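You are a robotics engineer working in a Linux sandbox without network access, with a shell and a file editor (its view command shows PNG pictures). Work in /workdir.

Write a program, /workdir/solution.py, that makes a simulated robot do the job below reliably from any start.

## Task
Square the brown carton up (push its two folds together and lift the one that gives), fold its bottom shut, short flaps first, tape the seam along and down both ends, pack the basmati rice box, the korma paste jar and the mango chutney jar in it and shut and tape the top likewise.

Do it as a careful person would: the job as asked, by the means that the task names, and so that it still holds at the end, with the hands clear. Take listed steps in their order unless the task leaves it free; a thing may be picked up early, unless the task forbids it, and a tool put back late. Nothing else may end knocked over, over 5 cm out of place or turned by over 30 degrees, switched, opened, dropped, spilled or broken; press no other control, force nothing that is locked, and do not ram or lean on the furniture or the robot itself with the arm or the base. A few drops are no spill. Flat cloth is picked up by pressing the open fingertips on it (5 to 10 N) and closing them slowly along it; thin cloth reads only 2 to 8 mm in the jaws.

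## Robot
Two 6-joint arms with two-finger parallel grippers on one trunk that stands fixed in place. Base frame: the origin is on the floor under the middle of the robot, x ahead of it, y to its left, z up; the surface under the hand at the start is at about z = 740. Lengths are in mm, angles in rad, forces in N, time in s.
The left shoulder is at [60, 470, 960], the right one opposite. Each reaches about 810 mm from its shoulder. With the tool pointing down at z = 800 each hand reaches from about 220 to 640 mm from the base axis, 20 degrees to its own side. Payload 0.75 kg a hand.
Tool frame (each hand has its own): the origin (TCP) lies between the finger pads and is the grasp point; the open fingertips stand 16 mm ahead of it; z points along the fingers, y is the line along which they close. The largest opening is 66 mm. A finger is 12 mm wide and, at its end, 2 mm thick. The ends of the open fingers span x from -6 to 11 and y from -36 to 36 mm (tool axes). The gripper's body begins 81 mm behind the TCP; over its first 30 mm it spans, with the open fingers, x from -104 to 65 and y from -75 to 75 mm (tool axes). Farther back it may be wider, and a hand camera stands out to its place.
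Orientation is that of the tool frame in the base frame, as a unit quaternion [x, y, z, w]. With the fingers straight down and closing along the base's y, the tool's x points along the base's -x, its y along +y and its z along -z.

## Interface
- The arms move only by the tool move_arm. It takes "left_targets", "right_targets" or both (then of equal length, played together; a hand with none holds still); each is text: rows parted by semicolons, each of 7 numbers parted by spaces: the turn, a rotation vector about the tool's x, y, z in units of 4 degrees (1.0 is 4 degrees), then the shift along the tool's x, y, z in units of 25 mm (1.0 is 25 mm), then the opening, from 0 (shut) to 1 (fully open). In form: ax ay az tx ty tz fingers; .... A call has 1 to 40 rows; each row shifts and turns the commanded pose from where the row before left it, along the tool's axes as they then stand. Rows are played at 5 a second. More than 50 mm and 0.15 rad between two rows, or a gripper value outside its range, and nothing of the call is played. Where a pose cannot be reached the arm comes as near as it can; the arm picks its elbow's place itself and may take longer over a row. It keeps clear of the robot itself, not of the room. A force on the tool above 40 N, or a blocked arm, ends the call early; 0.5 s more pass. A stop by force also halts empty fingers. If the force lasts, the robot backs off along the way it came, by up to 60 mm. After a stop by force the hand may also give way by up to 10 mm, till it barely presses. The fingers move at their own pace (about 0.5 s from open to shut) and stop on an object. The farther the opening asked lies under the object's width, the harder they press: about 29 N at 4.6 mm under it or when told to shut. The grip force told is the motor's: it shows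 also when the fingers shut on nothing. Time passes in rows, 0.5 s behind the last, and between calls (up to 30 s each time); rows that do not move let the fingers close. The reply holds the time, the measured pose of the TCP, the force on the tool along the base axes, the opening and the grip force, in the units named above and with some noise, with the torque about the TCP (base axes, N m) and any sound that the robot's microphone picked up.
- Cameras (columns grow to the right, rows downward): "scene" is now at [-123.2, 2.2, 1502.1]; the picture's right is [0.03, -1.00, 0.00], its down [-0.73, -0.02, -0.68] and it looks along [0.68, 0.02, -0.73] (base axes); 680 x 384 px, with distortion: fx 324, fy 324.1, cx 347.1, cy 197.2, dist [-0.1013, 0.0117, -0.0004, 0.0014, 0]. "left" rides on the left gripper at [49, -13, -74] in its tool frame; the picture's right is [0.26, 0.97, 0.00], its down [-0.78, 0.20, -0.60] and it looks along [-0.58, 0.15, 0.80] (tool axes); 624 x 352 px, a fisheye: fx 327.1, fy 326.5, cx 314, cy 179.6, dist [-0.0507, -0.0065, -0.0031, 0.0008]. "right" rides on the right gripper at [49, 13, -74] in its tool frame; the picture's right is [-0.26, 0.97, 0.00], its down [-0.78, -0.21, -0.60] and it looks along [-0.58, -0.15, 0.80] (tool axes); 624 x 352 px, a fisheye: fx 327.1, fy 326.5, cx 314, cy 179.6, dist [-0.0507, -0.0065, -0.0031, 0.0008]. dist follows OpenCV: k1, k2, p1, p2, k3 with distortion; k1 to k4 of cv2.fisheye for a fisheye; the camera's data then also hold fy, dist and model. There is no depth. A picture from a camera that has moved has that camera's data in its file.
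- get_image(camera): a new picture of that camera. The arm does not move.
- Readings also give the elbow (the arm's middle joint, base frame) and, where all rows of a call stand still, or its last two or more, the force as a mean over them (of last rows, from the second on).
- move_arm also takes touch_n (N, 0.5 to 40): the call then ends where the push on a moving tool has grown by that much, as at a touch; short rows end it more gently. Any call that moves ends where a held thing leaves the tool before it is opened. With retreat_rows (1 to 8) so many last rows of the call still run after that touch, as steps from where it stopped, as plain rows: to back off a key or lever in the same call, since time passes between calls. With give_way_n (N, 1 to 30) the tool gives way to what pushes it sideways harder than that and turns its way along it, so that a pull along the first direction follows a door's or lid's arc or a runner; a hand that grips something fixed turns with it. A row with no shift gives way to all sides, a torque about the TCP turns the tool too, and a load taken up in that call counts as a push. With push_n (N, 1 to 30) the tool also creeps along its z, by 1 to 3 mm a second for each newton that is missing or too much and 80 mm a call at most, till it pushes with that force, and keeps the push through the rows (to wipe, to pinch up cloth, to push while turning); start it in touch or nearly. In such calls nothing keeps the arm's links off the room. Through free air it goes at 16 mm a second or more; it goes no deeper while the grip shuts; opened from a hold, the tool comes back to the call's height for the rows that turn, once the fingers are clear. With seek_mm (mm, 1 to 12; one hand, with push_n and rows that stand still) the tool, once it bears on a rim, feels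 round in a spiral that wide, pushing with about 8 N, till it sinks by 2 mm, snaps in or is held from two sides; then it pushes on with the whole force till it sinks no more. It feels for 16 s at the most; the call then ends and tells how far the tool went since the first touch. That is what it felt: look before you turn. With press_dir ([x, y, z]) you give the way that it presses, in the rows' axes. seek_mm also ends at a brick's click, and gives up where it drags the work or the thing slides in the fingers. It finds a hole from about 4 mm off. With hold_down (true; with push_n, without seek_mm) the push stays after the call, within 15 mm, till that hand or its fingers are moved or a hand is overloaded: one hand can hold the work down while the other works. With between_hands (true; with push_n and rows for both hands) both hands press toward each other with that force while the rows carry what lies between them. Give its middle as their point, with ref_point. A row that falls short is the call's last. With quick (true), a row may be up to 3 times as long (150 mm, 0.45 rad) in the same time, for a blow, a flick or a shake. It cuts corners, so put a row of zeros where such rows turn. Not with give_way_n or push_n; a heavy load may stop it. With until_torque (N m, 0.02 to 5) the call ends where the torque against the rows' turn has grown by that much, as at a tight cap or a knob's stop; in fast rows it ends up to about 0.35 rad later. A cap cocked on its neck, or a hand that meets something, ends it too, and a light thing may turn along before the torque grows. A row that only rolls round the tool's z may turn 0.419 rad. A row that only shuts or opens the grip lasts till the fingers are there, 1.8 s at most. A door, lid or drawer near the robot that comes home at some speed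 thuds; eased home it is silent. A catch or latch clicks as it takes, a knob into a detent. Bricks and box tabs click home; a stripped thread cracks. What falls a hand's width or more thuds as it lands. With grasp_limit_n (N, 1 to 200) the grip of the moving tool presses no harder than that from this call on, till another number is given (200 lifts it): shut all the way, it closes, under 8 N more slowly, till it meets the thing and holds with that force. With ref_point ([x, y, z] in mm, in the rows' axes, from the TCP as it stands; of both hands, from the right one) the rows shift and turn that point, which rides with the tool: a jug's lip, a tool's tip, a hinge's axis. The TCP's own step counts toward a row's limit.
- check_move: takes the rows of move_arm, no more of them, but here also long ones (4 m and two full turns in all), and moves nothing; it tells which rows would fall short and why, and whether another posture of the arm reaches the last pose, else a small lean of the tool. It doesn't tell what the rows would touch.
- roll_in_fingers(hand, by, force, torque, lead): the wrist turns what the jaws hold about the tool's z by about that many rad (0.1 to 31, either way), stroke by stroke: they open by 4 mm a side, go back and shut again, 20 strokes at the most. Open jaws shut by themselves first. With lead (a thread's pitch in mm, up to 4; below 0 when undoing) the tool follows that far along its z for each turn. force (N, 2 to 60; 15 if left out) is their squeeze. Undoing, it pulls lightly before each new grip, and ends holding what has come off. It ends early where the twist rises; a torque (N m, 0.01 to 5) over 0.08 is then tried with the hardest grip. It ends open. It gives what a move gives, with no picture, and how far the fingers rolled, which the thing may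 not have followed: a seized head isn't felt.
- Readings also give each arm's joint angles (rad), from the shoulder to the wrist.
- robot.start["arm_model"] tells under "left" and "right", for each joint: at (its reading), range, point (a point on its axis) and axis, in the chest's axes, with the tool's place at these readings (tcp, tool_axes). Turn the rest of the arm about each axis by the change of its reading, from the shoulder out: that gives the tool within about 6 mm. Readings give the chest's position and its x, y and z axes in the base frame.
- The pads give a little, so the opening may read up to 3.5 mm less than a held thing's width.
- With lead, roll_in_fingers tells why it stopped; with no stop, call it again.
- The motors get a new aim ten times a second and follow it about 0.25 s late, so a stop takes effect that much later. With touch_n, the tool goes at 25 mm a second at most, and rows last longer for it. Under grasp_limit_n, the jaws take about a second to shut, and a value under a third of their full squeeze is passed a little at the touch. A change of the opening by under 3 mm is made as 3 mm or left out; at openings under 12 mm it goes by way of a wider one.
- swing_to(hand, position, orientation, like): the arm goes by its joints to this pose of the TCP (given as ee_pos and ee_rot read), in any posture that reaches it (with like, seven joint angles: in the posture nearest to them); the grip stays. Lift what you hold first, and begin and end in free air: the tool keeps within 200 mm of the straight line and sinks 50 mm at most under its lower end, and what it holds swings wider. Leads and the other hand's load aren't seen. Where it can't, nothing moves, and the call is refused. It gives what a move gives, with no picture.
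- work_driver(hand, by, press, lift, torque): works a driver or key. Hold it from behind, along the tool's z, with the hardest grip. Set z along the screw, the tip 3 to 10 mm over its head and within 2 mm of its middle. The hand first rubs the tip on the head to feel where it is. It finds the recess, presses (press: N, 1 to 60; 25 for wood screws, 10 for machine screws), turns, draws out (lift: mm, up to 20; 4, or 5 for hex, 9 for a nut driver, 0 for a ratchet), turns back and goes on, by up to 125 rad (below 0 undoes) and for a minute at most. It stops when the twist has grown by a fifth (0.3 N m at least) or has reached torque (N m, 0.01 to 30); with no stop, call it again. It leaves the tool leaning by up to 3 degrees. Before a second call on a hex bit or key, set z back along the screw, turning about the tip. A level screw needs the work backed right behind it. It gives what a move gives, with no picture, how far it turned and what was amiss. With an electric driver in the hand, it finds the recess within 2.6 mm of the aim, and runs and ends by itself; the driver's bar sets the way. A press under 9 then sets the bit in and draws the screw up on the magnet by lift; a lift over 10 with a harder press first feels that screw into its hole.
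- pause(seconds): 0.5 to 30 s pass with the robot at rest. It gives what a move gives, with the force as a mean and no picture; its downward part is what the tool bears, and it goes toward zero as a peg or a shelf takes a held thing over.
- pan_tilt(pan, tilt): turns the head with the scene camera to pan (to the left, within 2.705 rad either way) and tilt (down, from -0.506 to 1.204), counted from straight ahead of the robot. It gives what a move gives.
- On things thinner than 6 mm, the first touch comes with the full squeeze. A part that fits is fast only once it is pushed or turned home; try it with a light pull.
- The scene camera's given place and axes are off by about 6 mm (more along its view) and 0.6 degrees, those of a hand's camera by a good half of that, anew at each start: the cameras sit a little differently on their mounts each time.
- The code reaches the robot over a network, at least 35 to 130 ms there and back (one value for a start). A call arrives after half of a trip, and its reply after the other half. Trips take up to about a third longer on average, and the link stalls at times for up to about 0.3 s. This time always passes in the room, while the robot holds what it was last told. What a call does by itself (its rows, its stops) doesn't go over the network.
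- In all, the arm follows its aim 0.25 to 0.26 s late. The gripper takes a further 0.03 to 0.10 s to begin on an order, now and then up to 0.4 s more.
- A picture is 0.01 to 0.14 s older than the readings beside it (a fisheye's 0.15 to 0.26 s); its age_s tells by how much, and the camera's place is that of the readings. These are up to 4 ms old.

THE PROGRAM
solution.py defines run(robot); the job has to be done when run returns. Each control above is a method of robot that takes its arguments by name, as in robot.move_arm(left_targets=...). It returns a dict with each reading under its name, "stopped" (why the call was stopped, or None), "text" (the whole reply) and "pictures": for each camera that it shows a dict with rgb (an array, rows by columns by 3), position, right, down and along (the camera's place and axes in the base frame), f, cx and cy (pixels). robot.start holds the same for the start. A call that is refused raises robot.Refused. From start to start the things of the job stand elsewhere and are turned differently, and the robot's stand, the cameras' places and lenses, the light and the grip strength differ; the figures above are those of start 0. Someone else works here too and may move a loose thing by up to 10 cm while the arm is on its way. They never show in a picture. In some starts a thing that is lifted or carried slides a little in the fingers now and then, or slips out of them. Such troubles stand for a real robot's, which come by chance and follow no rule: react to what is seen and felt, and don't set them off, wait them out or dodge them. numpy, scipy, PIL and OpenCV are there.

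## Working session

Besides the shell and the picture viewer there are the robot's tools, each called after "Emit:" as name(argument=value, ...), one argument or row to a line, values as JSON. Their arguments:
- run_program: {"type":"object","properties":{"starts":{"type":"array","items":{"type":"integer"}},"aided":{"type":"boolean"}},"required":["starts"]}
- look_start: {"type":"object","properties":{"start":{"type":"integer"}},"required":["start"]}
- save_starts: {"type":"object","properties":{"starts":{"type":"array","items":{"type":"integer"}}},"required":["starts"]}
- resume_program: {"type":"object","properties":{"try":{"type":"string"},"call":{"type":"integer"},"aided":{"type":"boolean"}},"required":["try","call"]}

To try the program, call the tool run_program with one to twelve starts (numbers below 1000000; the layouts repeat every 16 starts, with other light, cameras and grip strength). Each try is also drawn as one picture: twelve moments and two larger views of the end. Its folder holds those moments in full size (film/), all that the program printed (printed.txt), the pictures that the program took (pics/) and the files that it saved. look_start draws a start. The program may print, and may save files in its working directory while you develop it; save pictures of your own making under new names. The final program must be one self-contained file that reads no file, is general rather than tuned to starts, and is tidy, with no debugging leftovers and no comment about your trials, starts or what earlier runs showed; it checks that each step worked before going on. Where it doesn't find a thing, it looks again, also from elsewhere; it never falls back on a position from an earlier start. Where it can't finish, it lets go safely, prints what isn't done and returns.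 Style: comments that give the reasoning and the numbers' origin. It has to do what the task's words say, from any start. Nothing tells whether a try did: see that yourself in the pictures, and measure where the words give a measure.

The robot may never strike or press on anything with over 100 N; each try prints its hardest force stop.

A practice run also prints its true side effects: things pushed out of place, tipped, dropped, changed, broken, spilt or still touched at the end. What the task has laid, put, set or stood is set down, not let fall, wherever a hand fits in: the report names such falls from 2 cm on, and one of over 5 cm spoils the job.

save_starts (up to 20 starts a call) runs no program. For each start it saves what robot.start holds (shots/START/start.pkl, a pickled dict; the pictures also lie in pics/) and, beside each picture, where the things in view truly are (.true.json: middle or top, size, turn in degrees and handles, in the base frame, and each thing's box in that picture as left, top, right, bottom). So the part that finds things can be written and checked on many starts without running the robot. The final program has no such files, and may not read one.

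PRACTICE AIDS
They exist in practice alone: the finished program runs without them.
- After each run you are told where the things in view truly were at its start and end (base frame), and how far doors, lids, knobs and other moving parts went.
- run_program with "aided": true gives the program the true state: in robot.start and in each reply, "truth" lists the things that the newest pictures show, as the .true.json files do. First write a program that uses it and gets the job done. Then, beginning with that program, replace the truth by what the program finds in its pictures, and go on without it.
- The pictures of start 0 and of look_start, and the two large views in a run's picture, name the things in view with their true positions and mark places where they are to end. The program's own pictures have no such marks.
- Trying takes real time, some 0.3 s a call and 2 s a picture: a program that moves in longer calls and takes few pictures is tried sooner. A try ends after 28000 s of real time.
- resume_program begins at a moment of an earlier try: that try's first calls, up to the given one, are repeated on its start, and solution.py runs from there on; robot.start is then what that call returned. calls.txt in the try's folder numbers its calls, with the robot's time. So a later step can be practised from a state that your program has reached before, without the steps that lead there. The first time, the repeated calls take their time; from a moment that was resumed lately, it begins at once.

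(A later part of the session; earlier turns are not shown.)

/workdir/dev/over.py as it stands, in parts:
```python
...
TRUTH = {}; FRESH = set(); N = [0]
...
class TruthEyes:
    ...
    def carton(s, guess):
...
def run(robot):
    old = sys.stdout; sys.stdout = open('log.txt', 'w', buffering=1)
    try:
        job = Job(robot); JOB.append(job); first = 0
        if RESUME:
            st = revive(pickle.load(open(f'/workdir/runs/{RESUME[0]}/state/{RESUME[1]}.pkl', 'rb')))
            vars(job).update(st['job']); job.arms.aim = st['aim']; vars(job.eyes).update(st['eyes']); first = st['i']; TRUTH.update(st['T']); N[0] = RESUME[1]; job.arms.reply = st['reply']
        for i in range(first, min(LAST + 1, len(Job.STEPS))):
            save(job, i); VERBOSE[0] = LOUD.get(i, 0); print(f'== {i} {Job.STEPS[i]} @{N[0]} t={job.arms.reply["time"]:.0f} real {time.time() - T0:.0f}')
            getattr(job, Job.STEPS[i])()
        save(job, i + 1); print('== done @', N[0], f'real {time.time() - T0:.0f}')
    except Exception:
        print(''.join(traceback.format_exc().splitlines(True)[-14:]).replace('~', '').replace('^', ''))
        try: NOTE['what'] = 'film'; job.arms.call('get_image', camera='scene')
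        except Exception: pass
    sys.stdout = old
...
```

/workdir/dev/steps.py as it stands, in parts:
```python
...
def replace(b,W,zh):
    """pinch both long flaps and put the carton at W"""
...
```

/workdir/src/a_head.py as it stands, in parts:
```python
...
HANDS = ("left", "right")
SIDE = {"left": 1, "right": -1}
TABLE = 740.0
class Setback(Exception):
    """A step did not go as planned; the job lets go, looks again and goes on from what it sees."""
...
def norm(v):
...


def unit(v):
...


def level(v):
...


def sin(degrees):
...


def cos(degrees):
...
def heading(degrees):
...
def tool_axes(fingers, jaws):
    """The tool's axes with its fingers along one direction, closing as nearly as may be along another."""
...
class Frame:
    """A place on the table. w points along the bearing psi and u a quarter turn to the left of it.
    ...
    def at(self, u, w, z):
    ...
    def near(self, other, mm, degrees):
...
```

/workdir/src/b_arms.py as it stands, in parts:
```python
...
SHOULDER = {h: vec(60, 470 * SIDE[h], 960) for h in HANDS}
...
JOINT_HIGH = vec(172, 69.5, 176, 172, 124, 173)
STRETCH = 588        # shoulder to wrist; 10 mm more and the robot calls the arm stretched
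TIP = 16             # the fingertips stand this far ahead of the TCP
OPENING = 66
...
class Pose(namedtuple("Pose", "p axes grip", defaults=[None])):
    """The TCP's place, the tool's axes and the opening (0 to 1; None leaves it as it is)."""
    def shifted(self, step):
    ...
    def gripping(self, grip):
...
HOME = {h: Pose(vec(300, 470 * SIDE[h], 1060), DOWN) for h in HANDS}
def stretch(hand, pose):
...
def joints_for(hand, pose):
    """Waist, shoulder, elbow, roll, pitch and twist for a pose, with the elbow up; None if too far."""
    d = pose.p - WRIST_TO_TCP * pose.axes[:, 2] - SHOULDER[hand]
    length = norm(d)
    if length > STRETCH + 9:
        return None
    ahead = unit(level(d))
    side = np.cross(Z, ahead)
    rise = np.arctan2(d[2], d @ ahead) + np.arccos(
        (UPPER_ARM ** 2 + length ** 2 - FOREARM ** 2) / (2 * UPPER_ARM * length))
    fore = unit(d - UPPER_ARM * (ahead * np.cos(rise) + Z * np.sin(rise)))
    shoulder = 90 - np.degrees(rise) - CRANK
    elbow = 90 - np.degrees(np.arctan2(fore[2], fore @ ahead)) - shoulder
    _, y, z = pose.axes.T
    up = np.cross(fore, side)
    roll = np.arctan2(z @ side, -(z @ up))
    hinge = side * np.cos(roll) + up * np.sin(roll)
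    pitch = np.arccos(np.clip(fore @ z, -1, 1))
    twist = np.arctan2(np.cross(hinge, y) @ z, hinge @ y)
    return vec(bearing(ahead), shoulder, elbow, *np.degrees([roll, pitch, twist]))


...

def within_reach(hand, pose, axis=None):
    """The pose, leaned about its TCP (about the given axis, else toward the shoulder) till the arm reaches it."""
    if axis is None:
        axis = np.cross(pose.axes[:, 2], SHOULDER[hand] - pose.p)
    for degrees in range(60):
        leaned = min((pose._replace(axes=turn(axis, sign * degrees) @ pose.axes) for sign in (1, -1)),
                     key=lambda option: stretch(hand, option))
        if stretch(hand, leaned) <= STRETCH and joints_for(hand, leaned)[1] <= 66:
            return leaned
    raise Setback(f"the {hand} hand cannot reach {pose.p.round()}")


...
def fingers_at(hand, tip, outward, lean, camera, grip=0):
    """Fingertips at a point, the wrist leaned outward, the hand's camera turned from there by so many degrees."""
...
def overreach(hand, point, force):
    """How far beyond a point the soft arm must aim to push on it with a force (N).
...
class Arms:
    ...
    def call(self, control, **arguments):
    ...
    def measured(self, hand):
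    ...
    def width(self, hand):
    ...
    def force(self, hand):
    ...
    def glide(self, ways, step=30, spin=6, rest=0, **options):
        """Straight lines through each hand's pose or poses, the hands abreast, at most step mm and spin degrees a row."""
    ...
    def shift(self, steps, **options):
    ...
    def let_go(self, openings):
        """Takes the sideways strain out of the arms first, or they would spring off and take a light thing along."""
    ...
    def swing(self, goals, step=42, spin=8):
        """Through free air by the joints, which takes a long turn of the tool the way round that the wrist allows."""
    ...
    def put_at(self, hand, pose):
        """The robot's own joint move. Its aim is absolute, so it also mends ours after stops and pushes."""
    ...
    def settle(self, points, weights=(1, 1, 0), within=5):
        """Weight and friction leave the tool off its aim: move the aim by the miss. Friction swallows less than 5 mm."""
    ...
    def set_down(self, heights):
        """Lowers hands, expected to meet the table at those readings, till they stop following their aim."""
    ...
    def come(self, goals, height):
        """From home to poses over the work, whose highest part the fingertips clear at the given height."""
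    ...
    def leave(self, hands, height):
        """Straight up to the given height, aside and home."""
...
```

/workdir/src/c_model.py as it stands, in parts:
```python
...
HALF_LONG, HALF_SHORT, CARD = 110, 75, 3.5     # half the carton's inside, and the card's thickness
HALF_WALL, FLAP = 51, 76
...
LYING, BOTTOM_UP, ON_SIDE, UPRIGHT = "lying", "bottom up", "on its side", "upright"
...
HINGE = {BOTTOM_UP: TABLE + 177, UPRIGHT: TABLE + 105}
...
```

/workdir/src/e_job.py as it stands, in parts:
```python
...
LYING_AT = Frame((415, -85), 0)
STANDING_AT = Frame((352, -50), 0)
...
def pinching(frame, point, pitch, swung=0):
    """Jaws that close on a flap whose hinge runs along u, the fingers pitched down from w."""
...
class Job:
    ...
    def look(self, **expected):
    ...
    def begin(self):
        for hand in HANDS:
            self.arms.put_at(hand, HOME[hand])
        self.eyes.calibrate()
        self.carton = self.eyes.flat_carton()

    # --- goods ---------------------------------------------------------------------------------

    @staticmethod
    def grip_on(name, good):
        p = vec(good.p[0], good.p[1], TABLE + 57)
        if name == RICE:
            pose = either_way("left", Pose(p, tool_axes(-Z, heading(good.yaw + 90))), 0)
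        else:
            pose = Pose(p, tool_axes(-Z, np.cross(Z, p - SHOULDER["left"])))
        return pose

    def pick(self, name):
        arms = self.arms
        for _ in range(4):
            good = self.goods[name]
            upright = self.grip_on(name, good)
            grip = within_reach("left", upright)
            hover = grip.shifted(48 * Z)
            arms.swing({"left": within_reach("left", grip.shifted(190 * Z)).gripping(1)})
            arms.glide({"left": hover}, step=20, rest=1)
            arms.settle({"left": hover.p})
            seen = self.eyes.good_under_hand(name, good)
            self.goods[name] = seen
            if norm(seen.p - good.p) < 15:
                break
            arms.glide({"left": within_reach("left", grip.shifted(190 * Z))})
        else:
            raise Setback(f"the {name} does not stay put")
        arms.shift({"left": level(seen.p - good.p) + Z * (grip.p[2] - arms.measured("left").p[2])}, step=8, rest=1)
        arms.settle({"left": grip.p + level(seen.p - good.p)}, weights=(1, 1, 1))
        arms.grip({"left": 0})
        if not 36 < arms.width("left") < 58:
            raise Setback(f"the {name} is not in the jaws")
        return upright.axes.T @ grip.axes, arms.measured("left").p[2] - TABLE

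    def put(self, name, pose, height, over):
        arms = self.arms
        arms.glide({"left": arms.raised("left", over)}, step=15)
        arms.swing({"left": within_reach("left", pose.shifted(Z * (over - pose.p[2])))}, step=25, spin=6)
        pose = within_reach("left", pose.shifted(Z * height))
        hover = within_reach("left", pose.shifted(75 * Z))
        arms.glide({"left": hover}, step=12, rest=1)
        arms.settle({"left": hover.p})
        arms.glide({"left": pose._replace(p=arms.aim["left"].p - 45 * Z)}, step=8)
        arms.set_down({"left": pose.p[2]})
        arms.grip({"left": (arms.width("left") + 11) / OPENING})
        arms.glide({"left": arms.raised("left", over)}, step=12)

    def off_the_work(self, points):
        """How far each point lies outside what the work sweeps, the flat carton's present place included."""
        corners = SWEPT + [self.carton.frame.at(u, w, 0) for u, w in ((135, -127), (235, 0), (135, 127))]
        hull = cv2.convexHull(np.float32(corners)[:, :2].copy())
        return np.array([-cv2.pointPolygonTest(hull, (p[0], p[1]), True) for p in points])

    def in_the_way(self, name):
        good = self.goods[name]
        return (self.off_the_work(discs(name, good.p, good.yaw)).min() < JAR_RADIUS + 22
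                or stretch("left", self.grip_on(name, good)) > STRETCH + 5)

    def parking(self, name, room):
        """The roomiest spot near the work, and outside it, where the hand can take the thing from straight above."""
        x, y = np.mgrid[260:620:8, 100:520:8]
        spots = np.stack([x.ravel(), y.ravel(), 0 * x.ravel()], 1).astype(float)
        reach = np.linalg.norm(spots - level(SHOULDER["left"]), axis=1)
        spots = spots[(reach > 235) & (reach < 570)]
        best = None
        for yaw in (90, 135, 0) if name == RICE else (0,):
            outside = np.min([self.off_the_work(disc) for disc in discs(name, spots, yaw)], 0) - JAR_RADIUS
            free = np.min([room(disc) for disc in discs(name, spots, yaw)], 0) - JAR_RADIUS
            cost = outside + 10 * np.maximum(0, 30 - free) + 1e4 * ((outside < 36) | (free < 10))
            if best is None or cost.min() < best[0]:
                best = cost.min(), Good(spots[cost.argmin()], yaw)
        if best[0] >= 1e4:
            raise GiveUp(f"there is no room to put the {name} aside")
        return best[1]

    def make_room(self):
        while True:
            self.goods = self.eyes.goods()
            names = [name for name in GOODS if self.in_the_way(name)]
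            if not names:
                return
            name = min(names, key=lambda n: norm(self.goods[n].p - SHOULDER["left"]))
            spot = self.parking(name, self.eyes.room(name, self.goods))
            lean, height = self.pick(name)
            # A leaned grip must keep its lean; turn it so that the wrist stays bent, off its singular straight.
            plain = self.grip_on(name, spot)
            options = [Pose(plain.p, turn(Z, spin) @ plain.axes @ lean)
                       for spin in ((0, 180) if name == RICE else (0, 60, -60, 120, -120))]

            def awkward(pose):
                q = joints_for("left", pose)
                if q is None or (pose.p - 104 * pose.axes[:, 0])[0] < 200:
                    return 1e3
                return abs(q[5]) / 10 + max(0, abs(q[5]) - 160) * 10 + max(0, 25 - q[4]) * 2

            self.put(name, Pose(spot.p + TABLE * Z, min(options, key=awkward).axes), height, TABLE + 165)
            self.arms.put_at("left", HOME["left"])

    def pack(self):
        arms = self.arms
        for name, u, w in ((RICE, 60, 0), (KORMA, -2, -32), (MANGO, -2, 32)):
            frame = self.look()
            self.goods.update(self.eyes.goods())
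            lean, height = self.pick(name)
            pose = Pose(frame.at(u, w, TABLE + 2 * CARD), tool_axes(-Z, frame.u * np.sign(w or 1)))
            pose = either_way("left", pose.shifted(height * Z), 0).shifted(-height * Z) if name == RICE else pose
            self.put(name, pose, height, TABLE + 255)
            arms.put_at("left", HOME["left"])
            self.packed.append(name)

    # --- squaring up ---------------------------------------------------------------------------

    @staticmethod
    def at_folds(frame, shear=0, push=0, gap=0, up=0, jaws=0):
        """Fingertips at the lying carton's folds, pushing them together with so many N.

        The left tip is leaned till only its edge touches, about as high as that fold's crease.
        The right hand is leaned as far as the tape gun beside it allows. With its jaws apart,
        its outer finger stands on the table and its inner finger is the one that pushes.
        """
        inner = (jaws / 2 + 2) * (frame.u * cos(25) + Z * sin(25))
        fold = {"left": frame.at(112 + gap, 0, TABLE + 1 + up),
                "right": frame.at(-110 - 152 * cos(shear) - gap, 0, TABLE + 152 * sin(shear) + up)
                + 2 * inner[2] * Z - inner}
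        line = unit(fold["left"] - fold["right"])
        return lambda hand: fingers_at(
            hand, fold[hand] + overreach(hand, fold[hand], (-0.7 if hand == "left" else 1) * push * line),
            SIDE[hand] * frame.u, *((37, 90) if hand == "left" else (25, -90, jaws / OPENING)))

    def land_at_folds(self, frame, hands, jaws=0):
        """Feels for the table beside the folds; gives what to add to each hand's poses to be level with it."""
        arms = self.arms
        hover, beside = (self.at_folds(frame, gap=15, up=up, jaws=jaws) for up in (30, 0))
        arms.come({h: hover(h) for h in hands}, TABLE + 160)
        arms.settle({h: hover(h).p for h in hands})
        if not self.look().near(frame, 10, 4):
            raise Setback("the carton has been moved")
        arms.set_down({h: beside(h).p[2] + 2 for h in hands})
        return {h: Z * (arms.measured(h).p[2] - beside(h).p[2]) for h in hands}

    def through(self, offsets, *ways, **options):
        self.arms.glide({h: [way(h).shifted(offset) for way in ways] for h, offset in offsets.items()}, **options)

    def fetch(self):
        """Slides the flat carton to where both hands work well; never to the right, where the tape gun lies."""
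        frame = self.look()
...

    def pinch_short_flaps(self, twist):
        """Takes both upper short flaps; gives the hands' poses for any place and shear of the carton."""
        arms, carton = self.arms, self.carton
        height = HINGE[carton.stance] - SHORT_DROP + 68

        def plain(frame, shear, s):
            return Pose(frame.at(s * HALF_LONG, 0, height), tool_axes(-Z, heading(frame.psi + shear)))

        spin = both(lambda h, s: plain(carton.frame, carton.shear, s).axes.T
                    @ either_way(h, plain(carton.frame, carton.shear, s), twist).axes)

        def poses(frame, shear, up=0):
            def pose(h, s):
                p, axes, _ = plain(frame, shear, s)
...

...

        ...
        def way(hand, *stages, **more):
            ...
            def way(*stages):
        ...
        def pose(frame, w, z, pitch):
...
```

```bash
cd /workdir && cat dev/x_open.py | cut -c1-220; for r in 089_start10 090_start2 091_start2; do echo "## $r"; grep -v '^  \[\|^   \[\|^ *$\|>>\|^==' runs/$r/log.txt | cut -c1-150 | head -24; done
```

```text
def trial(job, ll, rl, g):
    arms = job.arms; arms.call('get_image', camera='scene'); frame = tframe() if {'back wall','left wall'} <= FRESH else job.carton.frame
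    def poses(angle, push, gap=0, up=0, lgap=0):
        fold = {"left": frame.at(112 + lgap, 0, TABLE + up + 1), "right": frame.at(-110 - 152 * cos(angle) - gap - (g / 2 + 2) * cos(rl), 0, TABLE + (g / 2 + 2) * sin(rl) + 152 * sin(angle) + up)}
        line = unit(fold["left"] - fold["right"])
        fold['left'] += overreach('left', fold['left'], -0.7 * push * line); fold['right'] += overreach('right', fold['right'], push * line)
        return dict(left=fingers_at('left', fold['left'], frame.u, ll, 90), right=fingers_at('right', fold['right'], -frame.u, rl, -90, g / OPENING))
    hov = poses(0, 0, 14, 30, 12)
    if arms.aim['left'].p[2] > 1000: arms.come(hov, TABLE + 160)
    else: arms.glide(hov, step=15)
    arms.settle({h: p.p for h, p in hov.items()})
    beside = poses(0, 0, 14, 0, 12); arms.set_down({h: p.p[2] + 2 for h, p in beside.items()}); z0 = {h: arms.measured(h).p[2] for h in HANDS}
    off = {h: Z * (z0[h] - 2 - beside[h].p[2]) for h in HANDS}
    def through(*ways, **o): arms.glide({h: [w[h].shifted(off[h]) for w in ways] for h in HANDS}, **o)
    def state():
        return ' '.join(f"{h[0]}:u{frame.local(arms.measured(h).p + 16 * arms.measured(h).axes[:, 2])[0]:.0f} dz{arms.measured(h).p[2] - z0[h]:.1f} F{arms.force(h) @ frame.u:.0f},{arms.force(h)[2]:.0f}" for h in HANDS)
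    print((ll, rl, g), 'z0', *np.round(list(z0.values())), frame.c[:2].round(), round(frame.psi), state())
    off['right'] += 5 * Z
    through(poses(0, 0, -12, 0, 12), poses(0, 8, -12, 0, 12), step=7, rest=1); print('   in', state())
    for push in (6, 9, 12, 15, 19, 23):
        through(poses(10, push, -12, 0, 12), step=7, rest=2); arms.call('get_image', camera='right'); print('   ', push, TRUTH['left wall']['now'] if 'left wall' in FRESH else TRUTH['back wall']['now'], state())
        if TRUTH['left wall']['now'] > 6: break
    through(poses(-2, 3, -12, 0, 12), poses(0, 0, 14, 3, 12), poses(0, 0, 14, 20, 25), step=10)
    arms.leave(HANDS, TABLE + 160)
def tframe():
    c = vec(*TRUTH['back wall']['centre']); l = vec(*TRUTH['left wall']['centre']); psi = bearing(l - c) - 90
    return Frame(l - 35 * heading(psi + 90), psi)
def open_up(job):
    for a in TRIALS:
        try: trial(job, *a)
        except Setback as e:
            print(a, e)
            for h in HANDS: job.arms.aim[h] = job.arms.measured(h).gripping(0)
            job.arms.shift({h: 25 * SIDE[h] * Y + 30 * Z for h in HANDS})
            for h in HANDS: job.arms.put_at(h, HOME[h])
Job.open_up = open_up
TRIALS = [(36, 25, 16.6), (36, 25, 12), (28, 25, 16.6), (36, 25, 21)]
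## 089_start10
(24, 90, 0, -90, 0, 14) dz 0.0 -0.3 u 119.0 -259.0 F [ 4. 14. 13.] [  0. -12.  -8.] lift 26.0 shear 2.0 True z 750.0
(24, 90, 22, -90, 0, 14) dz -6.6 0.3 u 111.0 -262.0 F [ 0. 13. 10.] [  5. -11.  -6.] lift 29.0 shear 2.0 True z 750.0
(24, 90, 35, -90, 0, 14) stopped in row 2 (right hand): the force on the tool passed its limit at 41 N (the readings are from after the stop); the com
(24, 90, 35, -90, 6, 14) stopped in row 2 (right hand): the force on the tool passed its limit at 40 N (the readings are from after the stop); the com
(33, 90, 0, -90, 0, 14) dz 8.3 5.8 u 92.0 -255.0 F [-2.  9. 11.] [ 0. -8. -9.] lift 31.0 shear 2.0 True z 749.0
(33, 90, 22, -90, 0, 14) dz 3.1 1.0 u 77.0 -237.0 F [ 2. -0. -0.] [ 0.  0. -7.] lift 34.0 shear 2.0 True z 742.0
(33, 90, 35, -90, 0, 14) dz 1.1 1.4 u 73.0 -239.0 F [ 4. -3. -3.] [ 5.  2. -7.] lift 36.0 shear 2.0 True z 742.0
(33, 90, 35, -90, 6, 14) dz 0.3 7.2 u 108.0 -264.0 F [10. 10.  1.] [  5. -10.  -8.] lift 34.0 shear 12.0 True z 742.0
(42, 90, 0, -90, 0, 14) dz 0.3 3.1 u 108.0 -267.0 F [14.  9.  2.] [ -4. -10.  -8.] lift 27.0 shear 2.0 True z 751.0
(42, 90, 22, -90, 0, 14) dz 0.3 4.0 u 108.0 -265.0 F [12. 10.  4.] [ -2. -10.  -8.] lift 28.0 shear 2.0 True z 751.0
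(42, 90, 35, -90, 0, 14) dz 0.4 2.9 u 110.0 -262.0 F [ 8. 11.  2.] [ 5. -9. -9.] lift 30.0 shear 2.0 True z 750.0
(42, 90, 35, -90, 6, 14) dz -1.7 3.4 u 107.0 -265.0 F [14.  9.  2.] [  3. -10.  -7.] lift 31.0 shear 2.0 True z 751.0
## 090_start2
{'back top flap', 'red tape gun', 'front top flap', 'basmati rice box', 'front bottom flap', 'mango chutney jar', 'wooden bead', 'korma paste jar', 'b
(28, 90, 22, -90, 6) the left hand cannot reach [ 338. -187.  750.]
(28, 90, 22, -90, 9) z0 764.0 752.0 pre 9.5 dz -0.2 8.9 u 93.0 -259.0 lift 33.0 shear 2.0(4) 2.0(8) 2.1(12) 2.0(13) [ 387. -162.] -3
(28, 90, 0, -90, 0) z0 763.0 755.0 pre 0.6 dz -6.9 -0.1 u 108.0 -264.0 lift 16.0 shear 2.0(9) 2.0(13) 2.0(18) 2.0(22) [ 395. -104.] -7
(28, 90, 35, 0, 0) stopped in row 6 (right hand): the force on the tool passed its limit at 42 N (the readings are from after the stop); the commanded
(28, 90, 15, 180, 5) z0 756.0 753.0 pre 4.3 dz -0.9 6.5 u 110.0 -266.0 lift 30.0 shear 2.0(-1) 2.0(1) 2.0(2) 2.0(2) [401. -29.] -10
(15, 180, 22, -90, 6) z0 756.0 752.0 pre 7.8 dz 0.2 7.2 u 113.0 -255.0 lift 24.0 shear 7.6(6) [403.  -2.] -12
(15, 180, 22, -90, 9) z0 756.0 751.0 pre 10.8 dz 0.0 12.0 u 121.0 -248.0 lift 31.0 shear 2.0(-0) 2.0(-0) 2.0(-0) 2.0(1) [471. -20.] -8
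(15, 180, 0, -90, 0) stopped in row 4 (left hand): the arm was blocked (hand on something outside); the commanded pose is now the measured one
(15, 180, 35, 0, 0) z0 766.0 754.0 pre 0.2 dz -4.0 0.0 u 110.0 -257.0 lift 17.0 shear 2.0(8) 2.0(12) 2.0(11) 2.0(9) [459. -90.] -8
(15, 180, 15, 180, 5) z0 766.0 753.0 pre 4.3 dz -3.1 6.7 u 108.0 -267.0 lift 29.0 shear 2.0(0) 2.0(0) 2.0(1) 2.0(2) [478. -16.] -11
(15, 0, 22, -90, 6) z0 758.0 752.0 pre 6.6 dz -0.1 7.6 u 108.0 -260.0 lift 32.0 shear 2.0(6) 11.4(9) [438. -98.] -7
(15, 0, 22, -90, 9) z0 758.0 752.0 pre 8.4 dz 0.0 9.5 u 110.0 -259.0 lift 36.0 shear 2.0(-1) 2.0(0) 2.0(-2) 2.0(-2) [ 446. -102.] -8
(15, 0, 0, -90, 0) stopped in row 5 (left hand): the arm was blocked (hand on something outside); the commanded pose is now the measured one
(15, 0, 35, 0, 0) z0 759.0 754.0 pre -0.4 dz 0.6 -0.2 u 108.0 -258.0 lift 18.0 shear 2.0(5) 2.0(8) 8.6(13) [ 443. -148.] -7
(15, 0, 15, 180, 5) z0 766.0 754.0 pre 6.8 dz -6.6 6.0 u 108.0 -266.0 lift 26.0 shear 2.0(-0) 2.0(-0) 2.0(-0) 2.0(-0) [ 440. -144.] -7
## 091_start2
touch 6.3 5.899999999999977 382.77360707565714
touch 6.3 2.7000000000000455 381.7933735851333
touch 6.3 0.6000000000000227 380.9657752216536
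span 367.1725449835913 368.21202907324226
touch 4.8 -4.7999999999999545 370.65894176551717
touch 4.8 -4.100000000000023 371.5440223107543
touch 4.8 -0.2999999999999545 371.19319959690796
span 366.75818516683177 369.0594078031817
touch 7.6 4.2000000000000455 372.0401177555514
touch 7.6 4.300000000000068 373.60080584946417
touch 7.6 2.7000000000000455 374.5644581858836
touch 7.6 1.7000000000000455 372.26980980651064
touch 7.6 0.20000000000004547 372.51080299369823
span 367.19566111547385 367.7439209886763
touch 3.3 -8.700000000000045 370.7960356726686
touch 3.3 -3.1000000000000227 371.7225958673366
touch 3.3 -0.10000000000002274 371.4202201094949
span 367.21289671484533 368.8826512484585
touch 6.3 5.2000000000000455 372.7166542509527
touch 6.3 4.899999999999977 371.86979757076796
touch 6.3 2.7000000000000455 371.3541125477417
touch 6.3 -0.7999999999999545 371.87647813171566
span 366.7223334270871 367.77143203990835
Traceback (most recent call last):
```

```bash
cd /workdir && python3 - <<'E'
s=open('src/b_arms.py').read()
s=s.replace('''STRETCH = 588        # shoulder to wrist; 10 mm more and the robot calls the arm stretched
''','''# From shoulder to wrist. A straighter arm magnifies its joints' friction till the robot stops it for force.
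STRETCH, FULL_STRETCH = 575, 597
''')
s=s.replace("if length > STRETCH + 9:","if length > FULL_STRETCH:")
s=s.replace("def within_reach(hand, pose, axis=None):","def within_reach(hand, pose, axis=None, limit=STRETCH):")
s=s.replace("if stretch(hand, leaned) <= STRETCH and","if stretch(hand, leaned) <= limit and")
open('src/b_arms.py','w').write(s)
s=open('src/e_job.py').read()
s=s.replace('''        pose = within_reach("left", pose.shifted(Z * height))
        hover = within_reach("left", pose.shifted(75 * Z))
''','''        pose, hover = (within_reach("left", pose.shifted(Z * up), limit=FULL_STRETCH - 8) for up in (height, height + 75))
''')
s=s.replace('stretch("left", self.grip_on(name, good)) > STRETCH + 5)','stretch("left", self.grip_on(name, good)) > STRETCH)')
s=s.replace("(reach > 235) & (reach < 570)","(reach > 235) & (reach < 558)")
a=s.index('    @staticmethod\n    def at_folds'); b=s.index('    def pinch_short_flaps')
s=s[:a]+'''    @staticmethod
    def at_folds(frame, shear=0, push=0, gap=0, up=0, jaws=0, left=None):
        """Fingertips at the lying carton's folds, pushing them together with so many N.

        The right hand is leaned as far as the tape gun beside it allows. With its jaws apart,
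        its outer finger stands on the table and its inner finger is the one that pushes.
        The left hand leans toward its shoulder, unless its lean and camera are given.
        """
        inner = (jaws / 2 + 2) * (frame.u * cos(25) + Z * sin(25))
        fold = {"left": frame.at(112 + gap, 0, TABLE + 1 + up),
                "right": frame.at(-110 - 152 * cos(shear) - gap, 0, TABLE + 152 * sin(shear) + up)
                + 2 * inner[2] * Z - inner}
        line = unit(fold["left"] - fold["right"])
        hold = {"left": (frame.u, *left) if left else (heading(110), 30, 90),
                "right": (-frame.u, 25, -90, jaws / OPENING)}
        share = {"left": -0.65, "right": 1}
        return lambda hand: fingers_at(
            hand, fold[hand] + overreach(hand, fold[hand], share[hand] * push * line), *hold[hand])

    def land_at_folds(self, frame, hands, **hold):
        """Feels for the table beside the folds; gives what to add to each hand's poses to be level with it."""
        arms = self.arms
        hover, beside = (self.at_folds(frame, gap=15, up=up, **hold) for up in (30, 0))
        arms.come({h: hover(h) for h in hands}, TABLE + 160)
        arms.settle({h: hover(h).p for h in hands})
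        if not self.look().near(frame, 10, 4):
            raise Setback("the carton has been moved")
        arms.set_down({h: beside(h).p[2] + 2 for h in hands})
        return {h: Z * (arms.measured(h).p[2] - beside(h).p[2]) for h in hands}

    def through(self, offsets, *ways, **options):
        self.arms.glide({h: [way(h).shifted(offset) for way in ways] for h, offset in offsets.items()}, **options)

    def fetch(self):
        """Slides the flat carton to where both hands work well; never to the right, where the tape gun lies."""
        frame = self.look()
        place = Frame((LYING_AT.c[0], max(LYING_AT.c[1], frame.c[1])), 0)
        met = frame
        while norm(level(met.at(HALF_LONG, 0, 0) - SHOULDER["left"])) > 655:
            met = Frame(met.at(5, 0, 0), met.psi)
        if not met.near(frame, 10, 1):
            place, push, hands = Frame(met.at(15, 0, 0), met.psi), 0, ["right"]
        elif not frame.near(place, 20, 7):
            push, hands = 8, HANDS
        else:
            return True
        skim = {h: offset + 7 * Z for h, offset in self.land_at_folds(frame, hands).items()}
        halfway = Frame((frame.c + place.c) / 2, (frame.psi + place.psi) / 2)
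        self.through(skim, self.at_folds(frame, gap=15), self.at_folds(frame),
                     *[self.at_folds(stage, push=push) for stage in (frame, halfway, place)], step=8, spin=2, rest=1)
        self.through(skim, self.at_folds(place), self.at_folds(place, gap=18, up=10), step=10)
        self.arms.leave(hands, TABLE + 160)
        self.carton = self.carton._replace(frame=place)

    def fetch_all(self):
        for _ in range(4):
            if self.fetch():
                return

    def span(self):
        left, right = (pose.p + TIP * pose.axes[:, 2] for pose in map(self.arms.measured, HANDS))
        return norm(left - right)

    def close_in(self, frame, hold):
        """The left tip stays on the table, and the right one slides the carton up to it.

        A fingertip pushed along the table can dig in, so its aim never leads by more than 10 N, and rises if it sticks.
        """
        arms = self.arms
        offsets = self.land_at_folds(frame, HANDS, **hold)
        offsets["right"] += 4 * Z
        for _ in range(8):
            before = self.span()
            aim = arms.aim["right"]
            ahead = 22 + frame.u @ (arms.measured("right").p - aim.p)
            height = self.at_folds(frame, **hold)("right").p[2] + offsets["right"][2]
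            arms.shift({"right": ahead * frame.u + (height - aim.p[2]) * Z}, step=7, rest=1)
            if before - self.span() < 4:
                if self.span() < 380 + hold["jaws"] / 2:
                    break
                offsets["right"] += 2 * Z
        for hand in HANDS:
            offsets[hand] += frame.u * (frame.u @ (arms.measured(hand).p - self.at_folds(frame, **hold)(hand).p))
        return offsets

    def open_up(self, jaws=16.5, left=(37, 90)):
        """Flat, the walls are a toggle only 3 mm off its dead point, which gives only to a push right at the creases.

        The right crease is 8.7 mm high: jaws 16.5 mm apart and leaned by 25 degrees put the inner tip there.
        """
        arms, frame, hold = self.arms, self.carton.frame, dict(jaws=jaws, left=left)
        offsets = self.close_in(frame, hold)

        def stage(shear, push=0, **more):
            return self.at_folds(frame, shear, push, **hold, **more)

        self.through(offsets, stage(0, 15), step=7, rest=1)
        flat = self.span()
        self.through(offsets, stage(8, 25), stage(12, 25), step=6, rest=3)
        self.through(offsets, stage(20, 20), stage(36, 14), step=6, rest=2)
        # Opened by 30 degrees, the folds are 12 mm nearer to each other.
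        if not 8 < flat - self.span() < 45:
            self.through(offsets, stage(15, 8), stage(0, 5), stage(0, gap=10, up=15), step=7)
            raise Setback("the flat carton does not open")
        # Any farther, and the left wall would meet the left gripper.
        self.through(offsets, stage(48, 9), stage(62, 7), stage(75, 5), step=8, spin=3, rest=2)
        self.through(offsets, stage(55, 3), stage(35, up=5), stage(35, gap=45, up=15), step=12, spin=4)
        arms.leave(HANDS, TABLE + 200)
        self.look(frame=Frame(frame.at(15, 0, 0), frame.psi), shear=30)

    def stand_up(self):
        arms = self.arms
        frame, shear = self.carton.frame, self.carton.shear
        hinge = frame.at(-150 * cos(shear), -HALF_WALL, TABLE + 6 + 150 * sin(shear))

        def flap(angle):
            return hinge + 56 * (Z * sin(angle) - frame.w * cos(angle))

        before = pinching(frame, flap(0) - 26 * frame.w + 32 * Z, 50).gripping(1)
        arms.swing({"right": before.shifted(110 * Z)})
        arms.glide({"right": before}, step=20)
        arms.glide({"right": pinching(frame, flap(0) + 5 * Z, 42)}, step=10, spin=3, rest=1)
        # The jaws lift the flap into their own slant as they shut, or they would press the carton flat again.
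        arms.glide({"right": [pinching(frame, flap(angle) + 10 * Z, 42).gripping(opening)
                              for angle, opening in ((14, 0.8), (28, 0.5), (42, 0.25), (42, 0))]}, step=8, rest=3)
        if arms.width("right") < 1.5:
            raise Setback("the bottom flap is not in the jaws")
        stand = STANDING_AT.at(-75 * cos(shear), 75 * sin(shear), HINGE[BOTTOM_UP] + 62)
        arms.glide({"right": [pinching(frame, flap(42) + 50 * Z, 50),
                              pinching(frame, flap(42) + 110 * Z + 15 * frame.w, 65),
                              pinching(STANDING_AT, stand + 50 * Z, 90)]}, step=15, spin=4, rest=1)
        arms.set_down({"right": stand[2] + 6})
        arms.let_go({"right": 0.45})
        arms.leave(["right"], TABLE + 300)
        self.look(stance=BOTTOM_UP, frame=STANDING_AT, shear=32)

'''+s[b:]
s=s.replace('''            return Pose(frame.at(s * HALF_LONG, 0, height), tool_axes(-Z, heading(frame.psi + shear)))
''','''            jaws = heading(frame.psi + shear)
            return Pose(frame.at(s * HALF_LONG, 0, height) + 18 * s * np.cross(jaws, Z) , tool_axes(-Z, jaws))
''')
open('src/e_job.py','w').write(s)
E
cat > dev/x_open.py <<'E'

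def trial(job, jaws, left):
    arms = job.arms; frame = job.look(); hold = dict(jaws=jaws, left=left); off = job.close_in(frame, hold)
    st = lambda *a, **k: job.at_folds(frame, *a, **hold, **k)
    out = f'{jaws} {left} span {job.span():.0f} offz {off["right"][2]:.0f} w{arms.width("right")}'
    for sh, push in ((3, 12), (8, 16), (10, 21), (12, 26)):
        job.through(off, st(sh, push), step=6, rest=2); arms.call('get_image', camera='right'); lw = TRUTH['left wall']['now'] if 'left wall' in FRESH else 180 - TRUTH['back wall']['now']
        out += f' | {lw:.0f} L{arms.force("left")[1]:.0f},{arms.force("left")[2]:.0f} R{arms.force("right")[1]:.0f}'
        if lw > 5: break
    print('T', out)
    job.through(off, st(-2, 8), st(0, 2, up=2), st(0, gap=10, up=15), step=7); arms.leave(HANDS, TABLE + 160)
    job.through
def open_up(job):
    for a in TRIALS:
        try:
            if job.look().c[1] > -25:
                f = job.carton.frame; sk = {h: o + 7 * Z for h, o in job.land_at_folds(f, ['left']).items()}; job.through(sk, job.at_folds(f), job.at_folds(Frame(f.at(-55, 0, 0), f.psi)), step=8); job.arms.leave(['left'], 900)
            job.fetch_all(); trial(job, *a)
        except Setback as e:
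            print('T', a, e)
            for h in HANDS: job.arms.aim[h] = job.arms.measured(h).gripping(0)
            job.arms.shift({h: 25 * SIDE[h] * Y + 30 * Z for h in HANDS})
            for h in HANDS: job.arms.put_at(h, HOME[h])
Job.open_up = open_up
TRIALS = [(16.5, (37, 90)), (16.5, (15, 0)), (20, (37, 90)), (20, (15, 0)), (13, (37, 90)), (13, (15, 0)), (16.5, (19, 180)), (23, (15, 0))]
E
python3 - <<'E'
# direction of the short wall for the pinch offset
import numpy as np
h=lambda d:np.array([np.cos(np.radians(d)),np.sin(np.radians(d)),0])
for sh in (24,90): print(sh, np.cross(h(sh),[0,0,1]).round(2))
E
./bld && python3 work/dry2.py 2 5 8 | grep -v 'star\|span'; sed -n '/def pinch_short/,/def steer/p' src/e_job.py | head -12; grep -n "right bottom flap middle\|left wall" /dev/null
```

```text
24 [ 0.41 -0.91  0.  ]
90 [ 1. -0.  0.]
2 open_up the flat carton does not open ['674, in open_up']
2 k[276. 188.]0 r[516. 180.]0 m[260. 276.]0
5 open_up the flat carton does not open ['674, in open_up']
5 k[276. 188.]0 m[260. 276.]0 r[588. 292.]90
8 open_up the flat carton does not open ['674, in open_up']
8 m[484. 188.]0 k[300. 212.]0 r[380. 244.]135
    def pinch_short_flaps(self, twist):
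        """Takes both upper short flaps; gives the hands' poses for any place and shear of the carton."""
        arms, carton = self.arms, self.carton
        height = HINGE[carton.stance] - SHORT_DROP + 68

        def plain(frame, shear, s):
            jaws = heading(frame.psi + shear)
            return Pose(frame.at(s * HALF_LONG, 0, height) + 18 * s * np.cross(jaws, Z) , tool_axes(-Z, jaws))

        spin = both(lambda h, s: plain(carton.frame, carton.shear, s).axes.T
                    @ either_way(h, plain(carton.frame, carton.shear, s), twist).axes)
```

```bash
cd /workdir && sed -i 's/np.cross(jaws, Z) ,/np.cross(jaws, Z),/' src/e_job.py && ./bld from=103_start3@66 last=3 x=dev/x_open.py
```

```text
(no output)
```

Emit:
resume_program(
  try="103_start3",
  call=66,
  aided=true,
)

```text
start 3: the program ran to its end; ended at 291 s after 165 calls; force stops 3, the hardest at 40 N; side effects: none; picture: runs/104_start3/film.png
truly, at the start (base frame, mm): brown carton middle [445.0, -55.0, 742.0], turned -90.0 degrees; basmati rice box middle [561.0, 149.0, 773.0], turned 129.0 degrees; brown carton inside top [400.0, -55.0, 818.0], turned -90.0 degrees; korma paste jar middle [395.0, 218.0, 773.0], turned 142.0 degrees; mango chutney jar middle [500.0, 273.0, 773.0], turned -144.0 degrees; lid middle [395.0, 218.0, 802.0], turned 142.0 degrees; brown carton left bottom flap middle [360.0, -20.0, 748.0], turned to 0.0 degrees (shut 90.0, open 0.0); lid middle [500.0, 273.0, 802.0], turned -144.0 degrees; brown carton front bottom flap middle [356.0, -55.0, 742.0], turned to 0.0 degrees (shut 90.0, open 0.0); brown carton back bottom flap middle [356.0, -205.0, 751.0], turned to 0.0 degrees (shut 90.0, open 0.0); brown carton left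 wall middle [445.0, -20.0, 748.0], turned to 2.0 degrees (shut 90.0, open 0.0); gold star middle [445.0, 395.0, 777.0], turned -90.0 degrees; brown carton back wall middle [445.0, -205.0, 751.0], turned to 178.0 degrees (shut 90.0, open 0.0); brown carton left top flap middle [530.0, -20.0, 748.0], turned to 0.0 degrees (shut 90.0, open 0.0); red candle middle [532.0, 423.0, 773.0], turned 90.0 degrees; wooden bead middle [380.0, 456.0, 752.0], turned 90.0 degrees
truly, at the end (base frame, mm): brown carton middle [405.0, 30.0, 742.0], turned -97.0 degrees; basmati rice box middle [300.0, 245.0, 773.0], turned 90.0 degrees; brown carton inside top [361.0, 35.0, 819.0], turned -97.0 degrees; korma paste jar middle [410.0, 235.0, 773.0], turned 151.0 degrees; mango chutney jar middle [500.0, 273.0, 773.0], turned -144.0 degrees; wooden bead middle [380.0, 456.0, 752.0], turned 90.0 degrees; wooden bead middle [380.0, 518.0, 752.0], turned 90.0 degrees; gold star middle [445.0, 395.0, 777.0], turned -90.0 degrees; wooden bead middle [380.0, 580.0, 752.0], turned 90.0 degrees; wooden bead middle [442.0, 487.0, 752.0], turned 90.0 degrees; red tape gun middle [454.0, -471.0, 769.0], turned 10.0 degrees; wooden bead middle [442.0, 549.0, 752.0], turned 90.0 degrees; lid middle [410.0, 235.0, 802.0], turned 151.0 degrees; white candle middle [532.0, 468.0, 773.0], turned 90.0 degrees; white candle middle [532.0, 513.0, 773.0], turned 90.0 degrees; red candle middle [532.0, 423.0, 773.0], turned 90.0 degrees
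truly, parts that move: brown carton left bottom flap turns from 90 (shut) to 0 (open) degrees: 0 at the start, 0 to 0.5 on the way, 0.5 at the end; brown carton front bottom flap turns from 90 (shut) to 0 (open) degrees: 0 at the start, -0.1 to 0 on the way, -0.1 at the end; brown carton back bottom flap turns from 90 (shut) to 0 (open) degrees: 0 at the start, 0 to 0.6 on the way, 0.6 at the end; brown carton left wall turns from 90 (shut) to 0 (open) degrees: 2 at the start, 2 to 6.9 on the way, 2 at the end; brown carton back wall turns from 90 (shut) to 0 (open) degrees: 178 at the start, 173.1 to 178 on the way, 178 at the end; brown carton left top flap turns from 90 (shut) to 0 (open) degrees: 0 at the start, -0.2 to 0.3 on the way, 0.3 at the end; brown carton back top flap turns from 90 (shut) to 0 (open) degrees: 0 at the start, 0 to 0.4 on the way, 0.4 at the end; brown carton front top flap turns from 90 (shut) to 0 (open) degrees: 0 at the start, 0 to 0.6 on the way, 0.1 at the end
```

```bash
cd /workdir && ./rr 200 | grep '^T\|==\|Error\|Setback'
```

```text
== 3 open_up @66 t=92 real 109
T 16.5 (37, 90) span 381 offz 10 w14.2 | 2 L8,13 R-9 | 6 L10,13 R-13
T 16.5 (15, 0) span 381 offz 8 w15.7 | 2 L3,10 R-7 | 2 L6,12 R-10 | 7 L9,12 R-16
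T 20 (37, 90) span 381 offz 8 w18.2 | 2 L9,14 R-10 | 7 L11,13 R-14
T 20 (15, 0) span 382 offz 8 w19.2 | 2 L3,12 R-8 | 6 L6,12 R-11
T 13 (37, 90) span 379 offz 10 w11.4 | 2 L7,12 R-8 | 6 L12,14 R-12
T (13, (15, 0)) stopped in row 4 (left hand): the force on the tool passed its limit at 40 N (the readings are from after the stop); the commanded pose is now the measured one
T (16.5, (19, 180)) stopped in row 4 (left hand): the force on the tool passed its limit at 40 N (the readings are from after the stop); the commanded pose is now the measured one
T (23, (15, 0)) stopped in row 2 (left hand): the force on the tool passed its limit at 40 N (the readings are from after the stop); the commanded pose is now the measured one
== done @ 231 real 431
```

```bash
cd /workdir && grep -B3 '^T (13' runs/104_start3/log.txt | cut -c1-140; sed -i 's/^if EYES == .truth.: Eyes = TruthEyes/if EYES == "truth": Eyes = TruthEyes\nimport warnings; warnings.simplefilter("ignore")/' dev/over.py; cat > st <<'E'
#!/bin/bash
# st [run] : last step and failure of each start
n=${1:-$(ls /workdir/runs | sort | tail -1 | cut -c1-3)}
for d in $(ls -d /workdir/runs/${n}_* | sort -V); do echo "## $(basename $d) $(grep '^== ' $d/log.txt | tail -1)"; grep 'Setback\|GiveUp\|Error\|MOVED\|thud\|^!!' $d/log.txt | grep -v raise| cut -c1-150; done
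E
cat > sl <<'E'
#!/bin/bash
# sl start step [laststep] [run]: log of these steps
n=${4:-$(ls /workdir/runs | sort | tail -1 | cut -c1-3)}
awk -v a=$2 -v b=${3:-$2} '/^== [0-9]/{f=($2>=a&&$2<=b)} f' /workdir/runs/${n}_start$1/log.txt | grep -v '^  File\|^Trace\|^ *$\|^    [a-z]' | sed 's/\[ \+/[/g; s/  \+/ /g; s/ lw=90//; s/ t0//; s/ w0.0//g' | cut -c1-${W:-165}
E
chmod +x st sl; sed -i 's/VERBOSE\[0\] = LOUD.get(i, 0)/VERBOSE[0] = LOUD.get(i, 1)/' dev/over.py; ./bld
```

```text
   [205] lying [405.   29.9] psi -6.9 sh 2 flaps [0 0 0 1 0 0 0 0] tilt 1 z 742 
   [208] lying [405.   29.9] psi -6.6 sh 2 flaps [0 0 0 1 0 0 0 0] tilt 0 z 742 
    >>[209] stopped in row 4 (left hand): the force on the tool passed its limit at 40 N (the readings are from after the stop); the command
T (13, (15, 0)) stopped in row 4 (left hand): the force on the tool passed its limit at 40 N (the readings are from after the stop); the com
```

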